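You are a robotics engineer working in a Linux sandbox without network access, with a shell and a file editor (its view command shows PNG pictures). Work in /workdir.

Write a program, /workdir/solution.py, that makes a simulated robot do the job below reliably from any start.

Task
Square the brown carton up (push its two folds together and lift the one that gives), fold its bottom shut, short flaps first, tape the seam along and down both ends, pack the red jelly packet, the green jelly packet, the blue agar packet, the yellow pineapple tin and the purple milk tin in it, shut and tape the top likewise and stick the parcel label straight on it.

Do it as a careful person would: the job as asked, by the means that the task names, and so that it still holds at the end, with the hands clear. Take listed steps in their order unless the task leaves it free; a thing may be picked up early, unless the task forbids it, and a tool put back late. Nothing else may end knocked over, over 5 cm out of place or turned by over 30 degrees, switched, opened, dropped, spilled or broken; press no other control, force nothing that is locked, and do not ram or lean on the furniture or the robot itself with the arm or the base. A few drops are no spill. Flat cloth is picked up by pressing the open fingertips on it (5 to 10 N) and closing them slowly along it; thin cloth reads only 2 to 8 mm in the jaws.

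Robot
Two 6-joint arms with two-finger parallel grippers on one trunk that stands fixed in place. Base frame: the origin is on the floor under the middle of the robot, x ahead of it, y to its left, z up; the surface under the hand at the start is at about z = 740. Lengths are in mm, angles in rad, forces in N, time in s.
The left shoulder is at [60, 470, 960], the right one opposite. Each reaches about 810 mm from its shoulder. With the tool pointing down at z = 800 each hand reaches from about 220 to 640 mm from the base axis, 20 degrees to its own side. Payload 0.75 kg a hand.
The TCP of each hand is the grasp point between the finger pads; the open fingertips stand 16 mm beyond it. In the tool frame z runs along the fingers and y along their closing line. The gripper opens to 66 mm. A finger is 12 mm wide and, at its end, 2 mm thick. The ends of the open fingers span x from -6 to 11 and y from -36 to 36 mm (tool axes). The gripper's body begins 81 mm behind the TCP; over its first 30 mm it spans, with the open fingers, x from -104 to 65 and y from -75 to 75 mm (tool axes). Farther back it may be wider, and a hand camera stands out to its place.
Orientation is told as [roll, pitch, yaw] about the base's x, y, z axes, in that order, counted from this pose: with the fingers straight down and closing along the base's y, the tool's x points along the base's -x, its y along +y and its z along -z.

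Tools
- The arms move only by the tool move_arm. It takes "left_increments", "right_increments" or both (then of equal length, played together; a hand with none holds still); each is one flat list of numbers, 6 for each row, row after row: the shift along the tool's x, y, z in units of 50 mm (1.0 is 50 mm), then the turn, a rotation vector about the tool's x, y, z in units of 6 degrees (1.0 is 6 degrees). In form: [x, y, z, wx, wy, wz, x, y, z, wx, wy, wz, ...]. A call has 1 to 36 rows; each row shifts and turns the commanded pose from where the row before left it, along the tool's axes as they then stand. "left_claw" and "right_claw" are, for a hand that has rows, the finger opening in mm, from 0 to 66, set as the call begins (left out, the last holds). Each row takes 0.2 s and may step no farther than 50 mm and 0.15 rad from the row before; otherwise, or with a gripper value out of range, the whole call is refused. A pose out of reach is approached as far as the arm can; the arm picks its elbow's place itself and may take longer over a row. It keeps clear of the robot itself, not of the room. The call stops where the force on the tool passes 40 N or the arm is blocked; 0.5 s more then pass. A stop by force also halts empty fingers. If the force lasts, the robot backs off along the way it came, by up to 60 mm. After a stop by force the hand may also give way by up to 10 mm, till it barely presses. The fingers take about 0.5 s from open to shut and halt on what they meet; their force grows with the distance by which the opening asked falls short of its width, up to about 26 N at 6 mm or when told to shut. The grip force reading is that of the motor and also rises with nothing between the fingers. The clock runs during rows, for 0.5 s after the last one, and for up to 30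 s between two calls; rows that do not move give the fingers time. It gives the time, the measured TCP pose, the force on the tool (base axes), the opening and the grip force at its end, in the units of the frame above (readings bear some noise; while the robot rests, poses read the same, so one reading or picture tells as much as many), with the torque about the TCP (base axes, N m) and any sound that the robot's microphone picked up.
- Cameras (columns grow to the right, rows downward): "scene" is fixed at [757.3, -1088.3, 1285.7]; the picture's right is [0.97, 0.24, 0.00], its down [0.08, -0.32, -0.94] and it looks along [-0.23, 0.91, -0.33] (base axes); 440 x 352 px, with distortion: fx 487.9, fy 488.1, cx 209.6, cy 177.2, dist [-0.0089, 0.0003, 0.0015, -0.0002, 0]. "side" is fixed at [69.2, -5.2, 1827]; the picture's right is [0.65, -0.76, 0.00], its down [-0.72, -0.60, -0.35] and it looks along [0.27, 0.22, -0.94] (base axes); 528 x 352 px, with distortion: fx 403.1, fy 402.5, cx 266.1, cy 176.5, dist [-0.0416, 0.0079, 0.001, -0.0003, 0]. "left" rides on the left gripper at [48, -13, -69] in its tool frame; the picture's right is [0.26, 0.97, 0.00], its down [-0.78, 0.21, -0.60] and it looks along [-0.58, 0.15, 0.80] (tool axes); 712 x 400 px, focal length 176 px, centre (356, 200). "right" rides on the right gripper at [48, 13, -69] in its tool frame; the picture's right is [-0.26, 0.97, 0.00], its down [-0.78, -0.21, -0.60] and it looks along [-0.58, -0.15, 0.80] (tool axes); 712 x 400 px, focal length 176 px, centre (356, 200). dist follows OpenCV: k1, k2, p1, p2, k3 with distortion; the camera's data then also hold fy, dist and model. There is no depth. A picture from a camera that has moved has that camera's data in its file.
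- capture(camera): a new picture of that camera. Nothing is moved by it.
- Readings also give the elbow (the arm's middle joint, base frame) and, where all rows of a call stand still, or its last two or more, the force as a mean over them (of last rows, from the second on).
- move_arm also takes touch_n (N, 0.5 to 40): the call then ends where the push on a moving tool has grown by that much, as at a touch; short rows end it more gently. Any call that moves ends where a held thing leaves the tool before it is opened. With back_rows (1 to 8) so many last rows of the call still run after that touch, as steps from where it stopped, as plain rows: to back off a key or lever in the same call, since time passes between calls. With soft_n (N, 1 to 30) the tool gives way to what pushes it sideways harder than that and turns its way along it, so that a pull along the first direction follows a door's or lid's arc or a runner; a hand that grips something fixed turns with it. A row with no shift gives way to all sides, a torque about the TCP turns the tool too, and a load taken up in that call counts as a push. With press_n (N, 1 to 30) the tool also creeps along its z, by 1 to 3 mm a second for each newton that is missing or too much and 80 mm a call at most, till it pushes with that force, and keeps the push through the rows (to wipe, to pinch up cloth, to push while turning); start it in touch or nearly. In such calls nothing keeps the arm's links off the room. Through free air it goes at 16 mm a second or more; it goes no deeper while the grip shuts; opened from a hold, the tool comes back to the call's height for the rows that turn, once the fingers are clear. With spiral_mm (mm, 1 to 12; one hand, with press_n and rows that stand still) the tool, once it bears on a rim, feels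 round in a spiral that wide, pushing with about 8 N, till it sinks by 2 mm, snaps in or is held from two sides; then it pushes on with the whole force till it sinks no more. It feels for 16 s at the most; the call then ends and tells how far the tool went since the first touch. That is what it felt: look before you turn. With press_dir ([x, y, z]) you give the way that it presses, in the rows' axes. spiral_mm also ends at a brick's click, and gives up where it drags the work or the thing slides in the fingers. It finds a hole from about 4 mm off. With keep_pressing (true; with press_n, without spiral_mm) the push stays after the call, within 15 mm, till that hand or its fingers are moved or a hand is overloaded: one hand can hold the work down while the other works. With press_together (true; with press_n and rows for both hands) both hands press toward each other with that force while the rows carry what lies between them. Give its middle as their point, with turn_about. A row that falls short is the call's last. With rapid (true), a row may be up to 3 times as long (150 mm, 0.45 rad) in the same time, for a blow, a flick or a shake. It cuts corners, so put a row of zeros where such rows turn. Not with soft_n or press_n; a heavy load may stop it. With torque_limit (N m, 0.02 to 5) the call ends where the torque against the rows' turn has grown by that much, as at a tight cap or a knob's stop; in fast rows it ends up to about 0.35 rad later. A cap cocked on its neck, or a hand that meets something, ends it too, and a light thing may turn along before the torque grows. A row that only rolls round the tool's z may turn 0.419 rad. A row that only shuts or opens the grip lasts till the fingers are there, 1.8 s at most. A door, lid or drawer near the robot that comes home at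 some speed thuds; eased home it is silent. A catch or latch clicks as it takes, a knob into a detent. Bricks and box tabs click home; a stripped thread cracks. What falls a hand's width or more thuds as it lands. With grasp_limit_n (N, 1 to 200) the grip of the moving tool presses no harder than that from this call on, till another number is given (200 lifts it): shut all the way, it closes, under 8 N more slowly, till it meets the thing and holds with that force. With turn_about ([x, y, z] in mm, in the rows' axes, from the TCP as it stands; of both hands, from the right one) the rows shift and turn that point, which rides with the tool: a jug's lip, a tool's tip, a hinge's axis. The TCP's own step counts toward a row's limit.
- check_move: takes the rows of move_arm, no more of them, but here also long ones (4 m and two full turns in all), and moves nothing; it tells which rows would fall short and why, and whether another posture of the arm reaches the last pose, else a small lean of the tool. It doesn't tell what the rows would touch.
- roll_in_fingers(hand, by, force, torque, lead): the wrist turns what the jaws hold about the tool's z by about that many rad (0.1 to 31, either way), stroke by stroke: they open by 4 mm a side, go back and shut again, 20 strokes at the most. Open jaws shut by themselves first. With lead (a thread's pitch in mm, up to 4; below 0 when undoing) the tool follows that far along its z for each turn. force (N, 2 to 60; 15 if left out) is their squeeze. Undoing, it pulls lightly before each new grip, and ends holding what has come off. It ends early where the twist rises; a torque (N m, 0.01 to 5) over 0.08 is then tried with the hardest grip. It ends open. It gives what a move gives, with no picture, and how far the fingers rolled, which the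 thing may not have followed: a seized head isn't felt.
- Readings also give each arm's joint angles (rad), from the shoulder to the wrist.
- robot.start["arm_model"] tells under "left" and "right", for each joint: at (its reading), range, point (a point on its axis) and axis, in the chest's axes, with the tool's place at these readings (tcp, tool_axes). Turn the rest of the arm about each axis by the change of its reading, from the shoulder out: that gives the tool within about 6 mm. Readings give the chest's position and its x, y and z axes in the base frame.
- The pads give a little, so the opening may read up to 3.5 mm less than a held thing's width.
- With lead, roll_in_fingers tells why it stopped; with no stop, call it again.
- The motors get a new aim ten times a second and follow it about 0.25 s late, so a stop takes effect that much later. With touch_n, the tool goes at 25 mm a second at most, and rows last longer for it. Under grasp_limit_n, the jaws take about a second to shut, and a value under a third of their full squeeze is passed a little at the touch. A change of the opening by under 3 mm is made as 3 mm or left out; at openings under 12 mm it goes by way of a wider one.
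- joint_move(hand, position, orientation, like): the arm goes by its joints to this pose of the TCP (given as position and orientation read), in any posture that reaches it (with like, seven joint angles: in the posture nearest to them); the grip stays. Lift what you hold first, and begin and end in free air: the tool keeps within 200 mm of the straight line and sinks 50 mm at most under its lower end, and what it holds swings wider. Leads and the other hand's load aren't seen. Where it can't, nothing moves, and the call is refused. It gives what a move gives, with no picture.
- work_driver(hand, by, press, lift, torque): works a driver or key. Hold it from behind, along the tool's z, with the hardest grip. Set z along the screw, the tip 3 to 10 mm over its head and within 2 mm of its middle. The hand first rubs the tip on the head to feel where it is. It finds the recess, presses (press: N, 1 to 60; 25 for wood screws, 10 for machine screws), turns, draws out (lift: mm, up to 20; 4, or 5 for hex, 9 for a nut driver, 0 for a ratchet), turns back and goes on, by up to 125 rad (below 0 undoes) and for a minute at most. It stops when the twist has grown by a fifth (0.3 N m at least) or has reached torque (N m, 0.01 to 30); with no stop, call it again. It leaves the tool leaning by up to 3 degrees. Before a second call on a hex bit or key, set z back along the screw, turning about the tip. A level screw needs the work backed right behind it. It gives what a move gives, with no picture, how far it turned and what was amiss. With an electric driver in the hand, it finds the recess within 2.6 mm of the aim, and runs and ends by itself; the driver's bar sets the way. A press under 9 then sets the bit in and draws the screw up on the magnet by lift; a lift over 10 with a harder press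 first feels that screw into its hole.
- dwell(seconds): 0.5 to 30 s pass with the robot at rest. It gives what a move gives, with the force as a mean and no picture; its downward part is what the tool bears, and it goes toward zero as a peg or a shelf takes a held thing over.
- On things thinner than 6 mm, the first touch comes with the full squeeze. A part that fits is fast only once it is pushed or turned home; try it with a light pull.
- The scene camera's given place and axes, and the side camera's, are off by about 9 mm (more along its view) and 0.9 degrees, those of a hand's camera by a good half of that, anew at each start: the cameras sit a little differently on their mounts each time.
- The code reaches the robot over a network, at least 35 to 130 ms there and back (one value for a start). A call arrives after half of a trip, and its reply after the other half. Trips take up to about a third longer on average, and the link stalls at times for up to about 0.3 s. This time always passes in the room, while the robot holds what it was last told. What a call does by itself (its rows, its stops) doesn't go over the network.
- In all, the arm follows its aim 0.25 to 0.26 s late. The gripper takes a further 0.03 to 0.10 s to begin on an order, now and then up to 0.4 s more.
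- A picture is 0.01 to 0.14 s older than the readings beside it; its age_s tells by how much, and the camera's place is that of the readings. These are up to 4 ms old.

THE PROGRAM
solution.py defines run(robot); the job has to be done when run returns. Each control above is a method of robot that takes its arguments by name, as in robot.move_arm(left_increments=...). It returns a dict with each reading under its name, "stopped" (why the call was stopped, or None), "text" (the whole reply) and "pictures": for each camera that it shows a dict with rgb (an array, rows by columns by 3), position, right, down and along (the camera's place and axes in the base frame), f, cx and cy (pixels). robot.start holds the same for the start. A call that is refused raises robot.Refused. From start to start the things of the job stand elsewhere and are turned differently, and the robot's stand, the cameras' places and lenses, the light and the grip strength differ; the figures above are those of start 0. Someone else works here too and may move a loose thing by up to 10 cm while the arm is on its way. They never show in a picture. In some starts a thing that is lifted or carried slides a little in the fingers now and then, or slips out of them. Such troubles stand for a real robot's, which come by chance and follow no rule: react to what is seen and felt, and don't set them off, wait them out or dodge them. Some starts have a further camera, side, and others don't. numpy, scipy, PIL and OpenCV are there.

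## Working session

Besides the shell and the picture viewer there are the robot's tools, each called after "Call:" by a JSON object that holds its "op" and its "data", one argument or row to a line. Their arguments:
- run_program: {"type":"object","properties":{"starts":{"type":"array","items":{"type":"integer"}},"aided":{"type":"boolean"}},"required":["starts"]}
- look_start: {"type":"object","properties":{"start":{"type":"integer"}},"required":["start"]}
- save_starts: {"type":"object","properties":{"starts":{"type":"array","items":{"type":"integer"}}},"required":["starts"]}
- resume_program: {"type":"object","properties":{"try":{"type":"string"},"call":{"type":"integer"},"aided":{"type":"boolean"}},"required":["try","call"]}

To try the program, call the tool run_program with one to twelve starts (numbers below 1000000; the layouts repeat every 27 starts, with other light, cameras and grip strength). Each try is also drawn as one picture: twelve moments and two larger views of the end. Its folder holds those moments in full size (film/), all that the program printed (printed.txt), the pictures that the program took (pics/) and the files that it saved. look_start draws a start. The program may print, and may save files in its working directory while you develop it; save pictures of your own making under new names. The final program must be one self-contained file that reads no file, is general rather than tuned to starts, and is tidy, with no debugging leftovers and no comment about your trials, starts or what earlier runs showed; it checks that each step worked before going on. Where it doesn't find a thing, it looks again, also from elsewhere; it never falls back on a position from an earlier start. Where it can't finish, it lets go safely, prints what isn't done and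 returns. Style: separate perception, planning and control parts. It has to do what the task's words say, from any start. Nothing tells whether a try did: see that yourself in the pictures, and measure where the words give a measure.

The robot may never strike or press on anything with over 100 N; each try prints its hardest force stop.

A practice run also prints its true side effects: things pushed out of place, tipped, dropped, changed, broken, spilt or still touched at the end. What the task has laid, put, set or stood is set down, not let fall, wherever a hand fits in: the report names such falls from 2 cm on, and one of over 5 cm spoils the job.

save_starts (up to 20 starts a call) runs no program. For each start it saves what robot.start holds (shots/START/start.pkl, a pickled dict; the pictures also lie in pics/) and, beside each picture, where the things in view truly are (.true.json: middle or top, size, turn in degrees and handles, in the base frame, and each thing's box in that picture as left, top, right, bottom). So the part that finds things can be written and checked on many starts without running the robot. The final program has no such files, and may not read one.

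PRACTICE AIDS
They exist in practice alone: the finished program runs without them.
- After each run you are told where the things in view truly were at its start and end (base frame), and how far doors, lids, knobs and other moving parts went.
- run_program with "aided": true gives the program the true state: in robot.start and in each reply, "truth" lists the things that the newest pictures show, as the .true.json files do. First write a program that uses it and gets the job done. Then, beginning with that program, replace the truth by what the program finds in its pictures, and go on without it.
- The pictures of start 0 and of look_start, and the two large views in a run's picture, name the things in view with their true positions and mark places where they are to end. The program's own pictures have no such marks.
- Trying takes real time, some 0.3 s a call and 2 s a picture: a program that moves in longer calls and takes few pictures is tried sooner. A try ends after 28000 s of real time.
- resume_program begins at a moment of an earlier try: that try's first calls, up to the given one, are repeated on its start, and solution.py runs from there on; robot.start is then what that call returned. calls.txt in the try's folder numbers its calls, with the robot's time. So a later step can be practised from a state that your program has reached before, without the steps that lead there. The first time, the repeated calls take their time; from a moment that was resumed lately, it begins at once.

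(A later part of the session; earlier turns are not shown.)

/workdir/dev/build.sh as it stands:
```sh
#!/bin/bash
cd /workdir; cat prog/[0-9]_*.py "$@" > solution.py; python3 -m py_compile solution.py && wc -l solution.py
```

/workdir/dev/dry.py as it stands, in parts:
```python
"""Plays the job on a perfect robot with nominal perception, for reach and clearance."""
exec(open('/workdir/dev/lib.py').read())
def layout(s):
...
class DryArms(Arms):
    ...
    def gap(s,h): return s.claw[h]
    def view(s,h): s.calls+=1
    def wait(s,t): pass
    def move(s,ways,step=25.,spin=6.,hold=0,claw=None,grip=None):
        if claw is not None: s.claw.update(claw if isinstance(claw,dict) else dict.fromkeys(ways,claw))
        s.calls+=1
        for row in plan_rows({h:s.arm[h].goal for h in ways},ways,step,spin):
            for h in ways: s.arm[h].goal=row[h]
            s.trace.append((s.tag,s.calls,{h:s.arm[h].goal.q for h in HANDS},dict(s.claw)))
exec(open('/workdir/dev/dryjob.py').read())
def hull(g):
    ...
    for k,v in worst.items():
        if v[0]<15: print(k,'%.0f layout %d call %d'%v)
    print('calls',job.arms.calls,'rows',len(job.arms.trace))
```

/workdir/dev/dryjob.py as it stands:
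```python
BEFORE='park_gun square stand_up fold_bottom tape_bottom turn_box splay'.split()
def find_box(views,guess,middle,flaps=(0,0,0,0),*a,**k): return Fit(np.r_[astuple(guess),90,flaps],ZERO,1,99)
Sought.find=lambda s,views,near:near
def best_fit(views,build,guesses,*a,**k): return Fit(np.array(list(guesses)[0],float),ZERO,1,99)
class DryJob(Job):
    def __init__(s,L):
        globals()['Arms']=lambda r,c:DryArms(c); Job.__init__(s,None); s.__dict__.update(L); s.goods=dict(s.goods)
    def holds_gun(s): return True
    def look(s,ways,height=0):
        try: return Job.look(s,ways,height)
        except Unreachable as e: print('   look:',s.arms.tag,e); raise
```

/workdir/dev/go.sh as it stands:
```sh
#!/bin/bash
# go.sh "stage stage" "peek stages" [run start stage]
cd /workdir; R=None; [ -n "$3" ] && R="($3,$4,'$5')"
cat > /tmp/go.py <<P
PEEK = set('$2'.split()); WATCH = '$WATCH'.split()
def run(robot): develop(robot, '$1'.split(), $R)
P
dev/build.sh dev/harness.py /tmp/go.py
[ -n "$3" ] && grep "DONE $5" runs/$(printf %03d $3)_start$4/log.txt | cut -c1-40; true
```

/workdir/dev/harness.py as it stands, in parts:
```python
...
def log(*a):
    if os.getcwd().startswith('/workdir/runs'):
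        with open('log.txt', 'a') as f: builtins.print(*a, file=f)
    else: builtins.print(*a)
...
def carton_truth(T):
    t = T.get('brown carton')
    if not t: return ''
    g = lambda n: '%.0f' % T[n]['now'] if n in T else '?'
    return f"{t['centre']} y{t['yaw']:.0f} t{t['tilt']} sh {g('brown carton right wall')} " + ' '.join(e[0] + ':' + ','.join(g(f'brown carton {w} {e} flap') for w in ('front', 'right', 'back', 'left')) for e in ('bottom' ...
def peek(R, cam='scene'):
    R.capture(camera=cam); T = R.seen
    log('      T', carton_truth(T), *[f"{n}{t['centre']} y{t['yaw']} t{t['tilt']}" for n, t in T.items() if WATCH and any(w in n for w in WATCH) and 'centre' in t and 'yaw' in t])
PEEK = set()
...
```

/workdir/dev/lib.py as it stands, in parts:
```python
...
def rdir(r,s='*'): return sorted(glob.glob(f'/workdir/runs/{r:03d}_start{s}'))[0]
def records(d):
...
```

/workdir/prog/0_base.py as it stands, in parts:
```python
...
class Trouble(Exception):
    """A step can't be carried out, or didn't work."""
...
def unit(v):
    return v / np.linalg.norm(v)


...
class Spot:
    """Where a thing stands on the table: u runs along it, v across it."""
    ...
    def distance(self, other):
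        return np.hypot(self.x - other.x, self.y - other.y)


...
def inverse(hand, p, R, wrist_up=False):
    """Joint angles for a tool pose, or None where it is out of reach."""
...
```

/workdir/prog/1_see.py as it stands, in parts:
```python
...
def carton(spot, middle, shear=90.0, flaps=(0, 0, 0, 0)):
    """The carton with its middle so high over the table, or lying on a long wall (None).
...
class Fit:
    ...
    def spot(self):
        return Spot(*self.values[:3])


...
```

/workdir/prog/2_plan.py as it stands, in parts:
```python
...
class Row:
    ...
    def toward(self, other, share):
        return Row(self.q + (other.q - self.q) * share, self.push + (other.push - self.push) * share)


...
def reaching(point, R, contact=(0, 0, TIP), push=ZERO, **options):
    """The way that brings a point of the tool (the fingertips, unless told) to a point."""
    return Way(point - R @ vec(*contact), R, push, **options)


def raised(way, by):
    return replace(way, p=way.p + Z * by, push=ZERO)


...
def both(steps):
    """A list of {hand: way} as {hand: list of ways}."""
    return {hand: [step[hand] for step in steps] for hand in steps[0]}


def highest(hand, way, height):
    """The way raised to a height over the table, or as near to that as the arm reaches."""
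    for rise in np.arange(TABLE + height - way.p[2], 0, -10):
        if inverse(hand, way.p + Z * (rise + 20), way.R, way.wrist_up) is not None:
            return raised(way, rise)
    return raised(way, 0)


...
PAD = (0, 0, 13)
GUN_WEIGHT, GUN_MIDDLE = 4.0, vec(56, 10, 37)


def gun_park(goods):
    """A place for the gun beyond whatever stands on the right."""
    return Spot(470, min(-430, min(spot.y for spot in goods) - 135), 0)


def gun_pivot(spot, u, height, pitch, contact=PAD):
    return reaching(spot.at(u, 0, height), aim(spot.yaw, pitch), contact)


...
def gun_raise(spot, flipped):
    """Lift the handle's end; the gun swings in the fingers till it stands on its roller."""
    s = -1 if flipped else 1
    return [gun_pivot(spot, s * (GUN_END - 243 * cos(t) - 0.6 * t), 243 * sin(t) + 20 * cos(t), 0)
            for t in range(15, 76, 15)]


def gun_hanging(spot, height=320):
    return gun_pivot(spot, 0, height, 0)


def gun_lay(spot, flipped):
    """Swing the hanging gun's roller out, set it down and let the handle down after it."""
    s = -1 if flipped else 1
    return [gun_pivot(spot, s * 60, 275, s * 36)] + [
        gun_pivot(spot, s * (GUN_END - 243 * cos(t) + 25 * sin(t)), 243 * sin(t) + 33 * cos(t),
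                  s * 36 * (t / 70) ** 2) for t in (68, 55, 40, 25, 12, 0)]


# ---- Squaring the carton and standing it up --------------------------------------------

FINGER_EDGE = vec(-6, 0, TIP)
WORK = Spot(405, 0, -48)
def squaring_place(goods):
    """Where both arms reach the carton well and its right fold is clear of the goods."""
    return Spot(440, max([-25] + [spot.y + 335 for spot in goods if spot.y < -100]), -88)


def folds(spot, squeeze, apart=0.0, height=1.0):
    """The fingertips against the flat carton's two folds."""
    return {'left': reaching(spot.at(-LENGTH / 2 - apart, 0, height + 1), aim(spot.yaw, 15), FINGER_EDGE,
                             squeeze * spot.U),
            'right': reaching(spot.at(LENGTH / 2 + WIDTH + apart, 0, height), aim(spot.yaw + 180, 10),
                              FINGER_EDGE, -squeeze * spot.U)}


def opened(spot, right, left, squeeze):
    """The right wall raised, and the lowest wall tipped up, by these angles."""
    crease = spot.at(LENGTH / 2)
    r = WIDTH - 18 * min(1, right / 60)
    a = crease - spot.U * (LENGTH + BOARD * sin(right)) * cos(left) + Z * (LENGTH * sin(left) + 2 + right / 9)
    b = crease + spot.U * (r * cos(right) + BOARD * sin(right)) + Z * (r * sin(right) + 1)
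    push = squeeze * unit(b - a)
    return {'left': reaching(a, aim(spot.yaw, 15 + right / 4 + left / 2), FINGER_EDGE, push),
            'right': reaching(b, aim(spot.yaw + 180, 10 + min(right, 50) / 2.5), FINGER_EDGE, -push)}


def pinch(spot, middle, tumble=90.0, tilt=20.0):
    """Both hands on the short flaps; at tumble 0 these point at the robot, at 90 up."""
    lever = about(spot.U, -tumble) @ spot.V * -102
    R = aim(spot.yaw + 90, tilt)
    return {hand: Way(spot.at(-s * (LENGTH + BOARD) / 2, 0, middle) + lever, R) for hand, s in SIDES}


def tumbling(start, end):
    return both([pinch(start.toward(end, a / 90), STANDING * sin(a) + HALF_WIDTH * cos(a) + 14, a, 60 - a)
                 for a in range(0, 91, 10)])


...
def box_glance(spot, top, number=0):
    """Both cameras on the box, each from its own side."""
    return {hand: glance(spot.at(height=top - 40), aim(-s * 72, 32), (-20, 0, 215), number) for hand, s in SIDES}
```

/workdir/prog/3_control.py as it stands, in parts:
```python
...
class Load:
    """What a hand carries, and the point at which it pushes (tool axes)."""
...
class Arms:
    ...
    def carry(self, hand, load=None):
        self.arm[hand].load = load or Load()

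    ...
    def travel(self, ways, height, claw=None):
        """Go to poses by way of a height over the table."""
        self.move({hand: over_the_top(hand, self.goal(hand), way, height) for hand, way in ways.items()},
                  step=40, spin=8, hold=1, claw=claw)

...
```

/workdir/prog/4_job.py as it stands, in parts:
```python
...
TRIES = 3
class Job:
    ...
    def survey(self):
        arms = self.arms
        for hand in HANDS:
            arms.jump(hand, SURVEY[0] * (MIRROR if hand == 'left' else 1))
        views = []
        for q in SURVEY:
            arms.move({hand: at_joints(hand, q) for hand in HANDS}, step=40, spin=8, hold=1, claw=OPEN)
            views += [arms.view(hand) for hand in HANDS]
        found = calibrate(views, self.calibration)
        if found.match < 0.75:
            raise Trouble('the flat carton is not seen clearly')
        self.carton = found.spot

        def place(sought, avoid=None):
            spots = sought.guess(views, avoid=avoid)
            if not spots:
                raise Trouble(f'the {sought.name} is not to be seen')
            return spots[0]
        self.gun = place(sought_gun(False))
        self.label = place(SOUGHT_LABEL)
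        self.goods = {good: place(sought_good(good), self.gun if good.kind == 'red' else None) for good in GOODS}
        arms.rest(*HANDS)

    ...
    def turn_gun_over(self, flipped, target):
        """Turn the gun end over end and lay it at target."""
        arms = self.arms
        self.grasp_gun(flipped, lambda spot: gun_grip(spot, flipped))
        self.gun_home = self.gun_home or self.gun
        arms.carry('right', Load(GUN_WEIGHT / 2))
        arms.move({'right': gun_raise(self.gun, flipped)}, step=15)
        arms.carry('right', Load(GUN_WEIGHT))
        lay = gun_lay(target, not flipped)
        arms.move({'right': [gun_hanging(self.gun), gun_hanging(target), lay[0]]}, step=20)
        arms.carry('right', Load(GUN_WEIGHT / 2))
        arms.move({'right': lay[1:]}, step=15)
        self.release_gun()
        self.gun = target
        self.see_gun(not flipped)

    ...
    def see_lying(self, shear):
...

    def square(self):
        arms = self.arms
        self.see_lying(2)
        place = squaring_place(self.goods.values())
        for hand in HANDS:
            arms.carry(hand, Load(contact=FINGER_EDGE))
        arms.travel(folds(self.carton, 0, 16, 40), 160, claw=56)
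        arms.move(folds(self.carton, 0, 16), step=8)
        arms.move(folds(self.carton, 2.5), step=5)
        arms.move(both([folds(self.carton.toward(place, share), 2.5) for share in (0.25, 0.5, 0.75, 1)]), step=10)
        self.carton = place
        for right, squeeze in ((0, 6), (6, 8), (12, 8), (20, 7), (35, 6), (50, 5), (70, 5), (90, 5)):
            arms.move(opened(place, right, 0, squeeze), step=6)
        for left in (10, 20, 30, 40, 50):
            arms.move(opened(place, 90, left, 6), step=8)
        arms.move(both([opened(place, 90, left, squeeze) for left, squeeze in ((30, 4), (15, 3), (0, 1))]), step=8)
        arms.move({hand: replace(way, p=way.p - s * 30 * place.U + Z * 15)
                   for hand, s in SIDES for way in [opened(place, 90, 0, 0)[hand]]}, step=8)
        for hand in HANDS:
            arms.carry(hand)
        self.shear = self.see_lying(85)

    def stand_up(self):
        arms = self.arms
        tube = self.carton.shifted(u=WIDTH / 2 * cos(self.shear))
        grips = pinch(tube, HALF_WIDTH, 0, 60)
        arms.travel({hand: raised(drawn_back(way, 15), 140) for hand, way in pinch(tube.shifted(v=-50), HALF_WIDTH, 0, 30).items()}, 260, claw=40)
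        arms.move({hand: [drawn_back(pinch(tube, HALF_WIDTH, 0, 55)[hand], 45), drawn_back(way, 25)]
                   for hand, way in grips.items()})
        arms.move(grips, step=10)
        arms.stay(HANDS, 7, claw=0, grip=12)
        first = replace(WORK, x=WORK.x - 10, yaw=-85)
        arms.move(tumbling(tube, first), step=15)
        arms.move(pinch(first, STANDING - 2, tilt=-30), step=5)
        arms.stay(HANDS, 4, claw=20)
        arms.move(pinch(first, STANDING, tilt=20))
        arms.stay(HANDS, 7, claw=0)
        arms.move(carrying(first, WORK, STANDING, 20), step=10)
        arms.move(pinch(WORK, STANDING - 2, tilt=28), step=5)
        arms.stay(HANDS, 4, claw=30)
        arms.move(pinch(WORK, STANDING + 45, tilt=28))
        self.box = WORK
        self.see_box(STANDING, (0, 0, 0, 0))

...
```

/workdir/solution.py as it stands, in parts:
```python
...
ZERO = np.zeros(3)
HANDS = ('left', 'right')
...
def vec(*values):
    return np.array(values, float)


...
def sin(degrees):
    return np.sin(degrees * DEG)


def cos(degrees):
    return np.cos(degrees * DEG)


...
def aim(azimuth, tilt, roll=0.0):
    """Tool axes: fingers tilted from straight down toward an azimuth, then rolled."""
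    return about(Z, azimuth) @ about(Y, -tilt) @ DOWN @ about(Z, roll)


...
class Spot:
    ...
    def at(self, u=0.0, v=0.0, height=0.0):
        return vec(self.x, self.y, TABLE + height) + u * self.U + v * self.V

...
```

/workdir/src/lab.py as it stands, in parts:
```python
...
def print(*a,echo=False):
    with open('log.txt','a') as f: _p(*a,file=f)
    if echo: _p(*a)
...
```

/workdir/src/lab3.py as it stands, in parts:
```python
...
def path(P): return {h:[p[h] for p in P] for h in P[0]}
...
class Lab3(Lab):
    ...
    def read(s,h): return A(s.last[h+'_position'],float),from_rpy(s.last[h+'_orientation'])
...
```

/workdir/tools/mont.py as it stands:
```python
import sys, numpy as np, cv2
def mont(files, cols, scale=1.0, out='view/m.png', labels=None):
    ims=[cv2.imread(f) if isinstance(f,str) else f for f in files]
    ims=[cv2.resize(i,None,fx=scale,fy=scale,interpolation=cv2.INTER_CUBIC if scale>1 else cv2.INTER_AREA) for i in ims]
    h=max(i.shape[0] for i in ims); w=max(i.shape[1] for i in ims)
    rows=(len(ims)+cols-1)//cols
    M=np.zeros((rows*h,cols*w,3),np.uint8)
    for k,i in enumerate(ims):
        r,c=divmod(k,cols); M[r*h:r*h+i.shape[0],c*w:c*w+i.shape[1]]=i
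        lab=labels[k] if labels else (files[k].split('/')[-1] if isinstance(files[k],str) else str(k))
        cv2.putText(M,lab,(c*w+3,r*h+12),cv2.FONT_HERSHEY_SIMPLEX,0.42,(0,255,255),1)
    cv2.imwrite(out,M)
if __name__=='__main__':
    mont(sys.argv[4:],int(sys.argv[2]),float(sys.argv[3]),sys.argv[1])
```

```bash
cd /workdir && python3 - <<'E'
p='prog/2_plan.py'; s=open(p).read()
s=s.replace('''    s = -1 if flipped else 1
    return [gun_pivot(spot, s * (GUN_END - 243 * cos(t) - 0.6 * t), 243 * sin(t) + 20 * cos(t), 0)
            for t in range(15, 76, 15)]


def gun_hanging(spot, height=320):
    return gun_pivot(spot, 0, height, 0)
''','''    s, nearer = -1 if flipped else 1, max(0, spot.x - HANG_X) * (not flipped)
    return [gun_pivot(spot, s * (GUN_END - 243 * cos(t) - 0.6 * t) - nearer * t / 75,
                      243 * sin(t) + 20 * cos(t), 0) for t in range(15, 76, 15)]


def gun_hanging(spot):
    return gun_pivot(spot, min(0, HANG_X - spot.x), 310, 0)
''')
s=s.replace("GUN_WEIGHT, GUN_MIDDLE = 4.0, vec(56, 10, 37)","GUN_WEIGHT, GUN_MIDDLE = 4.0, vec(56, 10, 37)\nHANG_X = 430")
s=s.replace("return Spot(440, max(","return Spot(445, max(")
s=s.replace("aim(spot.yaw, 15 + right / 4 + left / 2)","aim(spot.yaw, max(15, right - 32))")
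s=s.replace("HALF_WIDTH * cos(a) + 14, a, 60 - a)","HALF_WIDTH * cos(a) + 14 - a / 15, a, 65 - a)")
s=s.replace("(-20, 0, 215), number)","(-20, 0, 200), number)")
open(p,'w').write(s)
p='prog/4_job.py'; s=open(p).read()
a=s.index("        for right, squeeze in ((0, 6)"); b=s.index("        for hand in HANDS:\n            arms.carry(hand)\n")
s=s[:a]+'''        for state in ((0, 0, 6), (6, 0, 8), (12, 0, 8), (20, 0, 7), (35, 0, 6), (50, 4, 5), (65, 15, 5), (75, 30, 5),
                      (80, 45, 6), (82, 56, 6), (84, 30, 4), (84, 15, 2.5), (82, 6, 1)):
            arms.move(opened(place, *state), step=7)
        arms.move({hand: replace(way, p=way.p - s * 30 * place.U + Z * 15)
                   for hand, s in SIDES for way in [opened(place, 82, 6, 0)[hand]]}, step=6)
'''+s[b:]
s=s.replace("pinch(tube, HALF_WIDTH, 0, 60)","pinch(tube, HALF_WIDTH, 0, 65)").replace("first = replace(WORK, x=WORK.x - 10, yaw=-85)","first = Spot(393, 0, -90)").replace("tilt=-30","tilt=-25")
open(p,'w').write(s)
p='dev/dry.py'; s=open(p).read()
s=s.replace("        s.calls+=1\n        for row","        s.calls+=1; f=sys._getframe(); ln=[]\n        while f: ln+=[f.f_lineno]*('4_job' in f.f_code.co_filename); f=f.f_back\n        for row").replace("s.tag,s.calls,{","s.tag,ln,{").replace("layout %d call %d","layout %d line %s")
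open(p,'w').write(s)
E
python3 dev/dry.py "park_gun square stand_up" 2>&1 | tail -30
```

```text
('park_gun', 'r reach') -2 layout 4 line [115]
('square', 'l feeder') -17 layout 26 line [139]
('square', 'l green') -1 layout 10 line [145]
('square', 'r reach') -5 layout 2 line [138]
('square', 'r platform') -1 layout 15 line [139]
('stand_up', 'l reach') 4 layout 0 line [162]
('stand_up', 'l platform') -19 layout 2 line [157]
('stand_up', 'r reach') 4 layout 0 line [162]
('stand_up', 'r platform') -11 layout 20 line [157]
calls 53 rows 343
```

```bash
cd /workdir && python3 - <<'E'
p='prog/2_plan.py'; s=open(p).read()
s=s.replace('''def folds(spot''','''def pressing_flat(spot, height, push=ZERO):
    """The fingertips on top of the flat carton."""
    return {hand: reaching(spot.at(u, -25, height), aim(spot.yaw + 90 - s * 90, 12), push=push)
            for (hand, s), u in zip(SIDES, (-10, 170))}


def dragging(start, end):
    steps = []
    for share in (0.02, 0.25, 0.5, 0.75, 1):
        now, ahead = (pressing_flat(start.toward(end, k), 8) for k in (share, share + 0.01))
        steps.append({hand: replace(way, push=1.5 * unit(ahead[hand].p - way.p) - 5 * Z) for hand, way in now.items()})
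    return both(steps)


def folds(spot''')
open(p,'w').write(s)
p='prog/4_job.py'; s=open(p).read()
a=s.index("    def square(self)"); b=s.index("        for state in")
s=s[:a]+'''    def bring_carton(self):
        arms = self.arms
        place = squaring_place(self.goods.values())
        for _ in range(TRIES + 1):
            self.see_lying(2)
            if self.carton.distance(place) < 14 and abs(self.carton.yaw - place.yaw) < 6:
                return
            arms.travel(pressing_flat(self.carton, 40), 160, claw=40)
            arms.move(pressing_flat(self.carton, 8, -5 * Z), step=8, hold=1)
            arms.move(dragging(self.carton, place), step=10, spin=3)
            arms.move({hand: [replace(way, push=-2 * Z), raised(way, 40)]
                       for hand, way in pressing_flat(place, 8).items()}, step=12)
            self.carton = place
        raise Trouble('the carton cannot be brought within reach')

    def square(self):
        arms = self.arms
        place = self.carton
        for hand in HANDS:
            arms.carry(hand, Load(contact=FINGER_EDGE))
        arms.travel(folds(place, 0, 14, 40), 160, claw=56)
        arms.move(folds(place, 0, 14), step=8)
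        arms.move(folds(place, 2.5), step=5)
'''+s[b:]
open(p,'w').write(s)
p='dev/dryjob.py'; s=open(p).read()
s=s.replace("park_gun square","park_gun bring_carton square"); open(p,'w').write(s)
E
python3 dev/dry.py "park_gun bring_carton square stand_up" 2>&1 | tail -30; WATCH="gun" dev/go.sh "survey park_gun bring_carton square stand_up" "square"
```

```text
10 bring_carton the left hand cannot reach [493.0, -17.0, 796.0] [139]
25 bring_carton the left hand cannot reach [447.0, -28.0, 764.0] [140]
('park_gun', 'r reach') -2 layout 4 line [115]
('bring_carton', 'hands') 8 layout 15 line [141]
('bring_carton', 'l reach') -9 layout 25 line [139]
('bring_carton', 'r reach') -5 layout 11 line [139]
('square', 'l feeder') -3 layout 9 line [158]
('square', 'l green') -1 layout 4 line [157]
('stand_up', 'l reach') 4 layout 0 line [174]
('stand_up', 'l platform') -19 layout 2 line [169]
('stand_up', 'r reach') 4 layout 0 line [174]
('stand_up', 'r platform') -11 layout 20 line [169]
calls 59 rows 369
1381 solution.py
```

```bash
cd /workdir && python3 - <<'E'
p='prog/2_plan.py'; s=open(p).read()
s=s.replace("spot.at(u, -25, height), aim(spot.yaw + 90 - s * 90, 12)","spot.at(u, -35, height), aim(spot.yaw + 90 - s * 90, 24)").replace("zip(SIDES, (-10, 170))","zip(SIDES, (-50, 190))")
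s=s.replace("        if inverse(hand, way.p + Z * (rise + 20), way.R, way.wrist_up) is not None:","        if within_reach(hand, raised(way, rise)):")
s=s.replace('''def highest(hand''','''def within_reach(hand, way):
    q = inverse(hand, way.p, way.R, way.wrist_up)
    return q is not None and q[2] > 0.75


def highest(hand''')
open(p,'w').write(s)
p='prog/4_job.py'; s=open(p).read()
s=s.replace("s * 30 * place.U + Z * 15","s * 20 * place.U + Z * 25"); open(p,'w').write(s)
E
python3 dev/dry.py "park_gun bring_carton square stand_up" 2>&1 | tail -30; sed -n '157,158p;169p' prog/4_job.py; WATCH="gun" dev/go.sh "survey park_gun bring_carton square stand_up" "square"
```

```text
('park_gun', 'r reach') 8 layout 10 line [115]
('bring_carton', 'r platform') 4 layout 15 line [140]
('square', 'l feeder') -8 layout 25 line [157]
('square', 'l green') -1 layout 10 line [157]
('stand_up', 'l reach') 4 layout 0 line [174]
('stand_up', 'l platform') -19 layout 2 line [169]
('stand_up', 'r reach') 4 layout 0 line [174]
('stand_up', 'r platform') -11 layout 20 line [169]
calls 59 rows 368
            arms.move(opened(place, *state), step=7)
        arms.move({hand: replace(way, p=way.p - s * 20 * place.U + Z * 25)
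        arms.move({hand: [drawn_back(pinch(tube, HALF_WIDTH, 0, 55)[hand], 45), drawn_back(way, 25)]
1386 solution.py
```

Call:
{"op": "run_program", "data": {
  "starts": [42],
  "aided": true
}}

```text
start 42: the program ran to its end; ended at 75 s after 45 calls; force stops 1, the hardest at 40 N; side effects: pc gun is still touched; picture: runs/076_start42/film.png
truly, at the start (base frame, mm): red jelly packet middle [324.0, 436.0, 755.0], turned -102.0 degrees; brown carton inside top [412.0, 205.0, 818.0], turned -124.0 degrees; green jelly packet middle [408.0, 388.0, 755.0], turned -86.0 degrees; blue agar packet middle [427.0, 555.0, 752.0], turned -81.0 degrees; yellow pineapple tin middle [338.0, 532.0, 758.0], turned -67.0 degrees; purple milk tin middle [359.0, -303.0, 757.0], turned -93.0 degrees; parcel label middle [524.0, 481.0, 815.0], turned -108.0 degrees; brown carton back bottom flap middle [291.0, 106.0, 751.0], turned to 0.0 degrees (shut 90.0, open 0.0); brown carton right wall middle [343.0, 34.0, 744.0], turned to 2.0 degrees (shut 90.0, open 0.0); brown carton back wall middle [361.0, 59.0, 751.0], turned to 178.0 degrees (shut 90.0, open 0.0); brown carton right top flap middle [410.0, -11.0, 744.0], turned to -0.0 degrees (shut 90.0, open 0.0); brown carton back top flap middle [430.0, 12.0, 751.0], turned to 0.0 degrees (shut 90.0, open 0.0); label feeder middle [549.0, 473.0, 777.0], turned -108.0 degrees; brown carton front bottom flap middle [376.0, 230.0, 742.0], turned to 0.0 degrees (shut 90.0, open 0.0); brown carton left bottom flap middle [396.0, 253.0, 748.0], turned to 0.0 degrees (shut 90.0, open 0.0); brown carton left wall middle [462.0, 208.0, 748.0], turned to 2.0 degrees (shut 90.0, open 0.0)
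truly, at the end (base frame, mm): red jelly packet middle [324.0, 436.0, 755.0], turned -102.0 degrees; brown carton inside top [412.0, 205.0, 818.0], turned -124.0 degrees; green jelly packet middle [408.0, 388.0, 755.0], turned -86.0 degrees; blue agar packet middle [427.0, 555.0, 752.0], turned -81.0 degrees; yellow pineapple tin middle [338.0, 532.0, 758.0], turned -67.0 degrees; purple milk tin middle [359.0, -303.0, 757.0], turned -93.0 degrees; parcel label middle [524.0, 481.0, 815.0], turned -108.0 degrees; red tape gun middle [481.0, -450.0, 874.0], turned -77.0 degrees; label feeder middle [549.0, 473.0, 777.0], turned -108.0 degrees; brown carton left bottom flap middle [396.0, 253.0, 748.0], turned to 0.0 degrees (shut 90.0, open 0.0); brown carton front bottom flap middle [376.0, 230.0, 742.0], turned to 0.0 degrees (shut 90.0, open 0.0); brown carton left wall middle [462.0, 208.0, 748.0], turned to 2.0 degrees (shut 90.0, open 0.0); brown carton left top flap middle [528.0, 163.0, 748.0], turned to 0.0 degrees (shut 90.0, open 0.0); brown carton front top flap middle [514.0, 136.0, 742.0], turned to 0.0 degrees (shut 90.0, open 0.0); brown carton back bottom flap middle [291.0, 106.0, 751.0], turned to 0.0 degrees (shut 90.0, open 0.0); brown carton back wall middle [361.0, 59.0, 751.0], turned to 178.0 degrees (shut 90.0, open 0.0)
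truly, parts that move: brown carton back bottom flap turns from 90 (shut) to 0 (open) degrees: 0 at the start, 0 to 0 on the way, 0 at the end; brown carton right wall turns from 90 (shut) to 0 (open) degrees: 2 at the start, 2 to 2 on the way, 2 at the end; brown carton back wall turns from 90 (shut) to 0 (open) degrees: 178 at the start, 178 to 178 on the way, 178 at the end; brown carton right top flap turns from 90 (shut) to 0 (open) degrees: -0 at the start, -0 to -0 on the way, -0 at the end; brown carton back top flap turns from 90 (shut) to 0 (open) degrees: 0 at the start, 0 to 0 on the way, 0 at the end; brown carton front bottom flap turns from 90 (shut) to 0 (open) degrees: 0 at the start, 0 to 0 on the way, 0 at the end; brown carton left bottom flap turns from 90 (shut) to 0 (open) degrees: 0 at the start, 0 to 0 on the way, 0 at the end; brown carton left wall turns from 90 (shut) to 0 (open) degrees: 2 at the start, 2 to 2 on the way, 2 at the end
TROUBLE park_gun Stopped('stopped in row 15 (right hand): the force on the tool passed its limit at 40 N (the readings are from after the stop); the commanded pose is now the measured one')
```

```bash
cd /workdir && tail -n +12 runs/076_start42/log.txt | cut -c1-200; tail -3 runs/076_start42/calls.txt | cut -c1-150; python3 - <<'E'
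import cv2,glob,sys
sys.path.insert(0,'/workdir/tools')
from mont import mont
fs=sorted(glob.glob('/workdir/runs/076_start42/film/*'))
print(len(fs),cv2.imread(fs[0]).shape)
mont([cv2.imread(f) for f in fs[6:12]],3,1,'/workdir/view/a.png',['']*6)
E
```

```text
#36 survey l [419 377 1063] e[0 -1 -2] F[7 -3 3] g66/0 | r [420 -378 1064] e[0 0 -2] F[8 2 3] g66/0  
DONE survey 36 [445.0, 183.0, 742.0] y-124 t0 sh 2 b:0,?,0,0 t:0,-0,0,0
#37 park_gun r [393 -189 858] e[-1 0 -1] F[2 1 3] g66/0  
   fit gun [ 463 -177   10] m0.97 n112 s0.5
#39 park_gun r [373 -193 817] e[-1 0 -1] F[1 1 4] g52/0  
#40 park_gun r [373 -193 771] e[-1 0 -2] F[2 1 2] g52/0  
#41 park_gun r [373 -194 770] e[-1 0 -3] F[0 1 4] g22/33  
#42 park_gun r [474 -176 990] e[0 0 -3] F[-12 -10 -8] g22/33  
#43 park_gun r [418 -433 1025] e[0 0 -1] F[-10 -1 -7] g22/33  
#44 park_gun r [490 -433 971] e[-70 0 185] F[-2 -2 7] g32/33  STOP stopped in row 15 (right hand): the force on the tool passed its limit at 40 N (the readings are from after th
TROUBLE park_gun Stopped('stopped in row 15 (right hand): the force on the tool passed its limit at 40 N (the readings are from after the stop); the commanded pose is now the measured one')
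      T  red tape gun[481.0, -450.0, 874.0] y-77.0 t86
43 71.1 s move_arm
44 74.6 s move_arm
45 74.7 s capture
12 (400, 640, 3)
```

View /workdir/view/a.png

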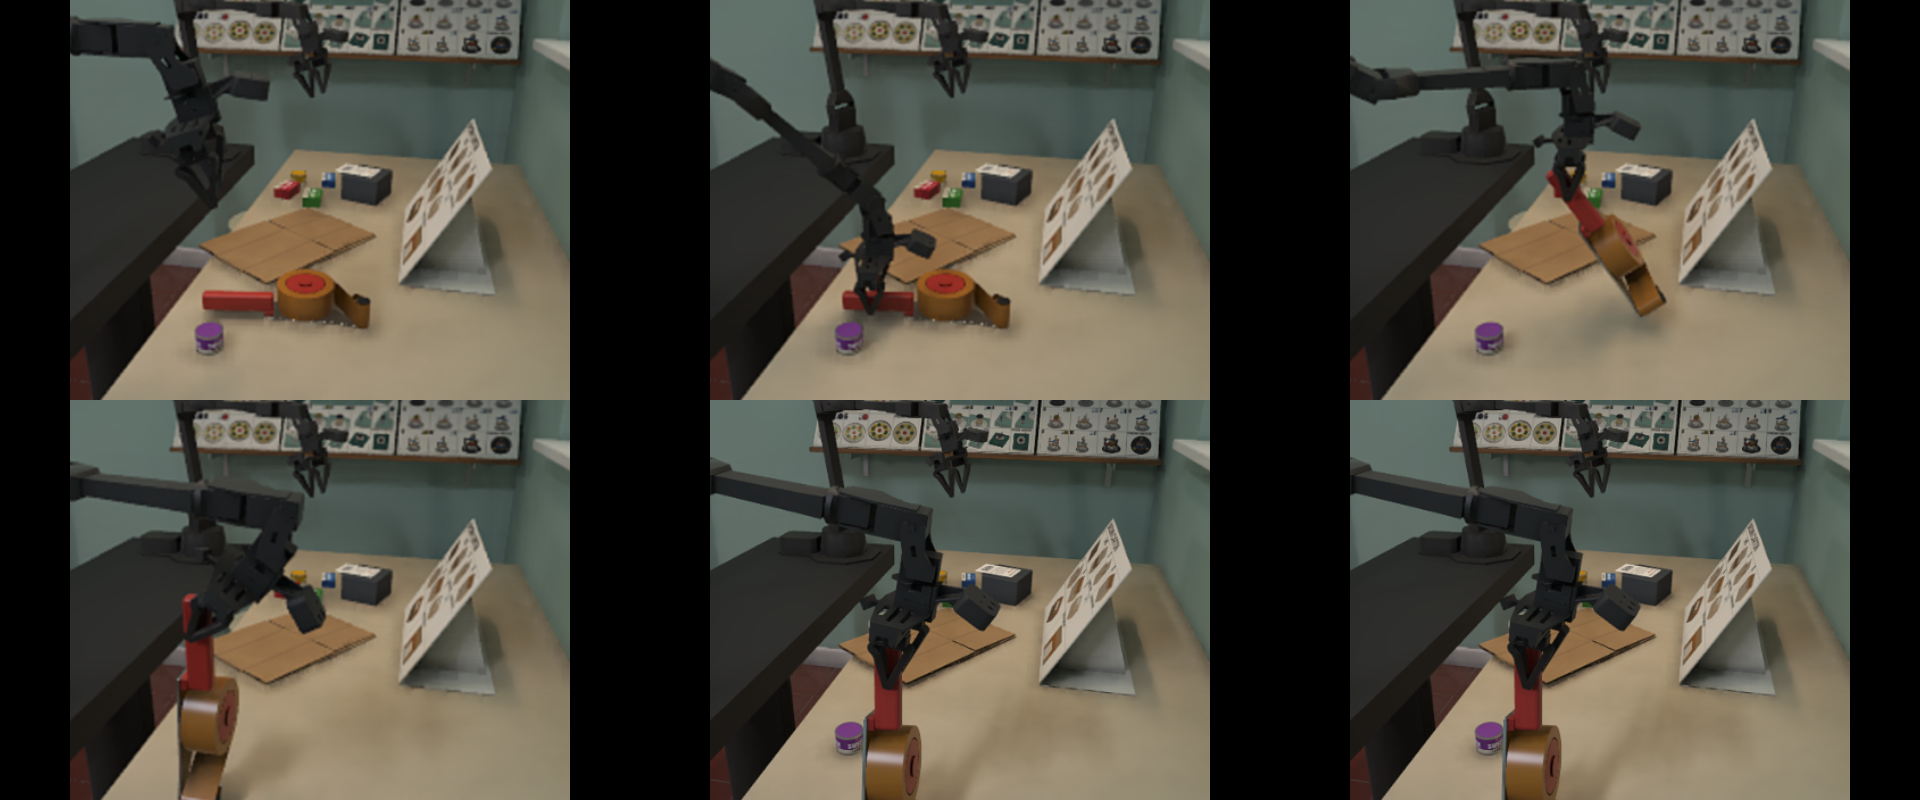

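```bash
cd /workdir && python3 - <<'E'
p='prog/2_plan.py'; s=open(p).read()
a=s.index("def gun_lay("); b=s.index("# ---- Squaring the carton")
s=s[:a]+'''def gun_lay(spot, flipped):
    """Draw the hanging gun's roller over the table till it trails, then let the handle down."""
    s = -1 if flipped else 1
    foot = -135 if flipped else min(GUN_END, 560 - spot.x)
    ways = [gun_pivot(spot, foot - s * along, height, pitch * (not flipped)) for along, height, pitch in (
        (-40, 285, 35), (-40, 250, 35), (5, 241, 33), (55, 235, 28), (115, 218, 20), (170, 184, 12), (208, 136, 6))]
    return ways + [gun_pivot(spot, -s * 78, 85, 0), gun_pivot(spot, -s * 90, 35, 0)]


'''+s[b:]
s=s.replace("Spot(470, min(-430","Spot(485, min(-430")
open(p,'w').write(s)
p='prog/4_job.py'; s=open(p).read()
s=s.replace('''        arms.carry('right', Load(GUN_WEIGHT / 2))
        arms.move({'right': lay[1:]}, step=15)
''','''        arms.move({'right': lay[1]}, step=15)
        arms.carry('right', Load(GUN_WEIGHT / 3))
        for way in lay[2:]:
            arms.move({'right': way}, step=15)
''')
open(p,'w').write(s)
p='dev/harness.py'; s=open(p).read()
s=s.replace("    log('      T', carton_truth(T),","    log('      T', carton_truth(T) if 'gun' not in R.tag else '',")
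open(p,'w').write(s)
E
python3 dev/dry.py "park_gun" 2>&1 | tail -30;  WATCH="gun" dev/go.sh "park_gun bring_carton square stand_up" "park_gun square" 76 42 survey
```

```text
('park_gun', 'r reach') 7 layout 13 line [117]
calls 20 rows 119
1389 solution.py
DONE survey 36 [445.0, 183.0, 742.0] y-1
```

Call:
{"op": "resume_program", "data": {
  "try": "076_start42",
  "call": 36,
  "aided": true
}}

```text
start 42: the program ran to its end; ended at 130 s after 71 calls; force stops 0; side effects: none; picture: runs/077_start42/film.png
truly, at the start (base frame, mm): red jelly packet middle [324.0, 436.0, 755.0], turned -102.0 degrees; brown carton inside top [412.0, 205.0, 818.0], turned -124.0 degrees; green jelly packet middle [408.0, 388.0, 755.0], turned -86.0 degrees; blue agar packet middle [427.0, 555.0, 752.0], turned -81.0 degrees; yellow pineapple tin middle [338.0, 532.0, 758.0], turned -67.0 degrees; purple milk tin middle [359.0, -303.0, 757.0], turned -93.0 degrees; parcel label middle [524.0, 481.0, 815.0], turned -108.0 degrees; brown carton back bottom flap middle [291.0, 106.0, 751.0], turned to 0.0 degrees (shut 90.0, open 0.0); brown carton right wall middle [343.0, 34.0, 744.0], turned to 2.0 degrees (shut 90.0, open 0.0); brown carton back wall middle [361.0, 59.0, 751.0], turned to 178.0 degrees (shut 90.0, open 0.0); brown carton right top flap middle [410.0, -11.0, 744.0], turned to -0.0 degrees (shut 90.0, open 0.0); brown carton back top flap middle [430.0, 12.0, 751.0], turned to 0.0 degrees (shut 90.0, open 0.0); label feeder middle [549.0, 473.0, 777.0], turned -108.0 degrees; brown carton front bottom flap middle [376.0, 230.0, 742.0], turned to 0.0 degrees (shut 90.0, open 0.0); brown carton left bottom flap middle [396.0,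 253.0, 748.0], turned to 0.0 degrees (shut 90.0, open 0.0); brown carton left wall middle [462.0, 208.0, 748.0], turned to 2.0 degrees (shut 90.0, open 0.0)
truly, at the end (base frame, mm): red jelly packet middle [324.0, 436.0, 755.0], turned -102.0 degrees; brown carton inside top [442.0, 66.0, 818.0], turned -87.0 degrees; green jelly packet middle [408.0, 388.0, 755.0], turned -86.0 degrees; blue agar packet middle [427.0, 555.0, 752.0], turned -81.0 degrees; yellow pineapple tin middle [338.0, 532.0, 758.0], turned -67.0 degrees; purple milk tin middle [359.0, -303.0, 757.0], turned -93.0 degrees; parcel label middle [524.0, 481.0, 815.0], turned -108.0 degrees; brown carton left wall middle [479.0, 103.0, 772.0], turned to 20.9 degrees (shut 90.0, open 0.0); brown carton right wall middle [490.0, -108.0, 769.0], turned to 20.9 degrees (shut 90.0, open 0.0); brown carton left top flap middle [559.0, 107.0, 772.0], turned to 0.2 degrees (shut 90.0, open 0.0); brown carton back wall middle [488.0, -72.0, 799.0], turned to 159.1 degrees (shut 90.0, open 0.0); brown carton left bottom flap middle [399.0, 99.0, 772.0], turned to 0.3 degrees (shut 90.0, open 0.0); brown carton right bottom flap middle [410.0, -112.0, 769.0], turned to 0.0 degrees (shut 90.0, open 0.0); brown carton back bottom flap middle [405.0, -77.0, 799.0], turned to 0.4 degrees (shut 90.0, open 0.0); brown carton right top flap middle [570.0, -104.0, 769.0], turned to -0.0 degrees (shut 90.0, open 0.0); brown carton back top flap middle [572.0, -68.0, 799.0], turned to 0.0 degrees (shut 90.0, open 0.0)
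truly, parts that move: brown carton back bottom flap turns from 90 (shut) to 0 (open) degrees: 0 at the start, 0 to 0.4 on the way, 0.4 at the end; brown carton right wall turns from 90 (shut) to 0 (open) degrees: 2 at the start, 2 to 32.7 on the way, 20.9 at the end; brown carton back wall turns from 90 (shut) to 0 (open) degrees: 178 at the start, 147.3 to 178 on the way, 159.1 at the end; brown carton right top flap turns from 90 (shut) to 0 (open) degrees: -0 at the start, -0 to -0 on the way, -0 at the end; brown carton back top flap turns from 90 (shut) to 0 (open) degrees: 0 at the start, 0 to 0 on the way, 0 at the end; brown carton front bottom flap turns from 90 (shut) to 0 (open) degrees: 0 at the start, 0 to 0.1 on the way, 0.1 at the end; brown carton left bottom flap turns from 90 (shut) to 0 (open) degrees: 0 at the start, 0 to 0.3 on the way, 0.3 at the end; brown carton left wall turns from 90 (shut) to 0 (open) degrees: 2 at the start, 2 to 32.7 on the way, 20.9 at the end
TROUBLE square Stopped('stopped in row 5 (right hand): the arm was blocked (hand on something outside); the commanded pose is now the measured one')
```

```bash
cd /workdir && cat runs/077_start42/log.txt | cut -c1-170 | sed 's/\.0//g'
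```

```text
#37 park_gun r [393 -189 858] e[-1 0 -1] F[1 2 4] g66/0  
      T  red tape gun[460, -165, 769] y10 t0
   fit gun [ 463 -177   10] m0.97 n112 s0.5
#40 park_gun r [373 -193 818] e[-1 0 0] F[1 2 2] g52/0  
      T  red tape gun[460, -165, 769] y10 t0
#42 park_gun r [373 -194 771] e[-1 0 -2] F[2 1 3] g52/0  
      T  red tape gun[460, -165, 769] y10 t0
#44 park_gun r [372 -194 770] e[-2 0 -3] F[0 1 6] g22/33  
      T  red tape gun[460, -165, 769] y10 t0
#46 park_gun r [474 -176 989] e[-1 -1 -3] F[-10 -8 -7] g22/33  
      T  red tape gun[527, -154, 902] y11 t55
#48 park_gun r [311 -434 1037] e[1 -1 -1] F[6 0 -2] g22/33  
      T  red tape gun[364, -421, 948] y0 t55
#50 park_gun r [310 -433 1002] e[0 0 -1] F[1 0 -1] g22/33  
      T  red tape gun[364, -420, 913] y0 t55
#52 park_gun r [353 -434 992] e[-2 -1 -2] F[-6 0 -5] g22/33  
      T  red tape gun[405, -420, 901] y0 t56
#54 park_gun r [403 -434 985] e[-2 -1 -3] F[-7 -1 -6] g22/33  
      T  red tape gun[455, -421, 895] y0 t56
#56 park_gun r [463 -433 968] e[-2 0 -3] F[-8 0 -5] g22/33  
      T  red tape gun[515, -421, 877] y0 t56
#58 park_gun r [520 -433 939] e[0 0 2] F[-10 -1 1] g22/33  
      T  red tape gun[587, -423, 863] y-1 t44
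#60 park_gun r [559 -434 890] e[1 -1 1] F[-11 0 1] g22/33  
      T  red tape gun[639, -424, 837] y0 t29
#62 park_gun r [564 -435 839] e[1 -2 1] F[1 1 2] g22/33  
      T  red tape gun[651, -423, 807] y0 t16
#64 park_gun r [575 -434 788] e[0 -1 0] F[-10 -1 2] g22/33  
      T  red tape gun[665, -423, 778] y0 t4
#66 park_gun r [577 -434 787] e[2 -1 -1] F[-10 0 1] g55/0  
      T  red tape gun[663, -429, 769] y1 t0
#68 park_gun r [576 -434 848] e[1 -1 0] F[0 0 -5] g55/0  
      T  red tape gun[663, -429, 769] y1 t0
#70 park_gun r [580 -434 857] e[0 -1 -2] F[0 0 3] g66/0  
      T  red tape gun[663, -429, 769] y1 t0
   fit gun [ 501 -445    2] m10 n64 s0.8
#73 park_gun r [421 -378 1065] e[1 0 -1] F[8 2 3] g66/0  
      T  red tape gun[663, -429, 769] y1 t0
DONE park_gun 74 
#75 bring_carton l [368 244 903] e[1 1 -1] F[1 0 4] g66/0 | r [366 9 903] e[-1 0 -1] F[1 1 3] g66/0  
   fit card [ 446  188 -124] m0.98 n250 s0.5
#78 bring_carton l [447 255 793] e[-1 1 -2] F[2 0 3] g40/0 | r [307 42 794] e[-1 -1 -1] F[1 2 3] g40/0  
#79 bring_carton l [449 258 766] e[1 4 3] F[-4 4 18] g40/0 | r [307 42 768] e[0 -2 6] F[-6 -12 24] g40/0  
#80 bring_carton l [418 102 765] e[10 10 2] F[-6 14 17] g40/0 | r [421 -155 769] e[4 6 7] F[-4 0 16] g40/0  
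#81 bring_carton l [409 92 803] e[1 -1 0] F[0 -1 -5] g40/0 | r [421 -160 805] e[4 0 3] F[4 3 -5] g40/0  
#82 bring_carton l [410 80 903] e[1 1 -1] F[1 0 3] g66/0 | r [410 -154 903] e[0 1 0] F[0 1 3] g66/0  
   fit card [453  44 -90] m10 n288 s0.4
DONE bring_carton 84 [445, 183, 742] y-124 t0 sh 2 b:0,?,0,0 t:0,-0,0,0
#85 square l [455 175 794] e[1 2 -1] F[1 0 2] g56/0 | r [454 -236 794] e[1 -2 0] F[1 0 3] g56/0  
      T 
#87 square l [454 175 756] e[1 2 1] F[0 1 8] g56/1 | r [454 -237 757] e[1 -3 1] F[1 -1 10] g56/1  
      T 
#89 square l [456 162 757] e[2 3 1] F[-6 7 5] g56/0 | r [458 -228 757] e[5 -9 1] F[-6 -9 8] g56/0  
      T 
#91 square l [450 154 757] e[-3 -5 1] F[-8 9 3] g56/0 | r [454 -217 757] e[1 2 2] F[-7 -9 5] g56/0  
      T 
#93 square l [451 154 757] e[-3 -5 1] F[-3 7 1] g56/0 | r [452 -216 772] e[-1 2 1] F[6 -4 -6] g56/0  
      T 
#95 square l [452 155 757] e[-2 -5 0] F[2 4 -2] g56/0 | r [453 -214 786] e[1 0 0] F[9 -2 -5] g56/0  
      T 
#97 square l [452 157 758] e[-1 -3 -1] F[8 1 -6] g56/0 | r [454 -211 803] e[2 -3 -1] F[8 -4 -5] g56/1  
      T 
#99 square l [457 167 757] e[3 6 -2] F[10 2 -9] g56/0 | r [457 -197 833] e[5 -8 0] F[2 -8 -5] g56/0  
      T 
#101 square l [460 181 768] e[7 19 -8] F[ 8 7 -10] g56/0 | r [462 -180 855] e[ 9 -17 -1] F[ 0 -12 -2] g56/0  
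      T 
#103 square l [472 195 802] e[19 37 -11] F[11 14 -10] g56/0 | r [480 -176 867] e[28 -43 -5] F[-9 -25 3] g56/0  
      T 
#105 square l [478 199 822] e[25 60 -41] F[-3 3 2] g56/0 | r [489 -177 869] e[36 -66 -10] F[6 0 0] g56/0  STOP stopped in row 5 (right hand): the arm was blocked (hand on
      T 
TROUBLE square Stopped('stopped in row 5 (right hand): the arm was blocked (hand on something outside); the commanded pose is now the measured one')
      T 
```

```bash
cd /workdir && python3 - <<'E'
p='dev/harness.py'; s=open(p).read()
s=s.replace("""    t = T.get('brown carton')
    if not t: return ''
""","""    t = T.get('brown carton') or dict(centre='', yaw=0, tilt='')
""")
open(p,'w').write(s)
exec(open('/workdir/dev/lib.py').read())
R=[r for r in records(rdir(77)) if r['tag']=='square' and r['cam']=='scene']
for r in R: print(r['n'],[(k[13:],t['centre'],t['now']) for k,t in r['seen'].items() if 'wall' in k])
mont([cv2.resize(cv2.imread(r['file'])[130:280,80:330],None,fx=2,fy=2,interpolation=cv2.INTER_CUBIC) for r in R[3:11:1][2:]],3,1,'/workdir/view/a.png',['']*8)
E
```

```text
86 [('right wall', [449.0, -141.0, 744.0], 2.0), ('left wall', [451.0, 69.0, 748.0], 2.0), ('back wall', [449.0, -111.0, 751.0], 178.0)]
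88 [('right wall', [449.0, -141.0, 744.0], 2.0), ('left wall', [451.0, 69.0, 748.0], 2.0), ('back wall', [449.0, -111.0, 751.0], 178.0)]
90 [('left wall', [451.0, 69.0, 748.0], 2.0), ('right wall', [449.0, -141.0, 744.0], 2.0), ('back wall', [449.0, -111.0, 751.0], 178.0)]
92 [('right wall', [449.0, -142.0, 744.0], 2.0), ('left wall', [450.0, 68.0, 748.0], 2.0), ('back wall', [449.0, -112.0, 751.0], 178.0)]
94 [('left wall', [450.0, 69.0, 751.0], 2.0), ('right wall', [447.0, -141.0, 756.0], 2.0), ('back wall', [448.0, -110.0, 761.0], 178.0)]
96 [('left wall', [451.0, 71.0, 754.0], 2.0), ('right wall', [448.0, -139.0, 768.0], 2.0), ('back wall', [449.0, -108.0, 772.0], 178.0)]
98 [('left wall', [451.0, 73.0, 758.0], 2.0), ('right wall', [450.0, -136.0, 781.0], 2.0), ('back wall', [450.0, -105.0, 784.0], 178.0)]
100 [('left wall', [455.0, 85.0, 764.0], 2.0), ('right wall', [453.0, -121.0, 806.0], 2.0), ('back wall', [453.0, -90.0, 806.0], 178.0)]
102 [('left wall', [460.0, 100.0, 777.0], 2.0), ('right wall', [458.0, -105.0, 826.0], 2.0), ('back wall', [458.0, -74.0, 825.0], 178.0)]
104 [('left wall', [473.0, 110.0, 809.0], 2.0), ('right wall', [475.0, -98.0, 843.0], 2.0), ('back wall', [475.0, -67.0, 844.0], 178.0)]
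106 [('left wall', [479.0, 104.0, 775.0], 23.4), ('right wall', [490.0, -107.0, 772.0], 23.4), ('back wall', [488.0, -70.0, 805.0], 156.6)]
107 [('left wall', [479.0, 103.0, 773.0], 21.1), ('right wall', [490.0, -108.0, 769.0], 21.1), ('back wall', [488.0, -72.0, 800.0], 158.9)]
```

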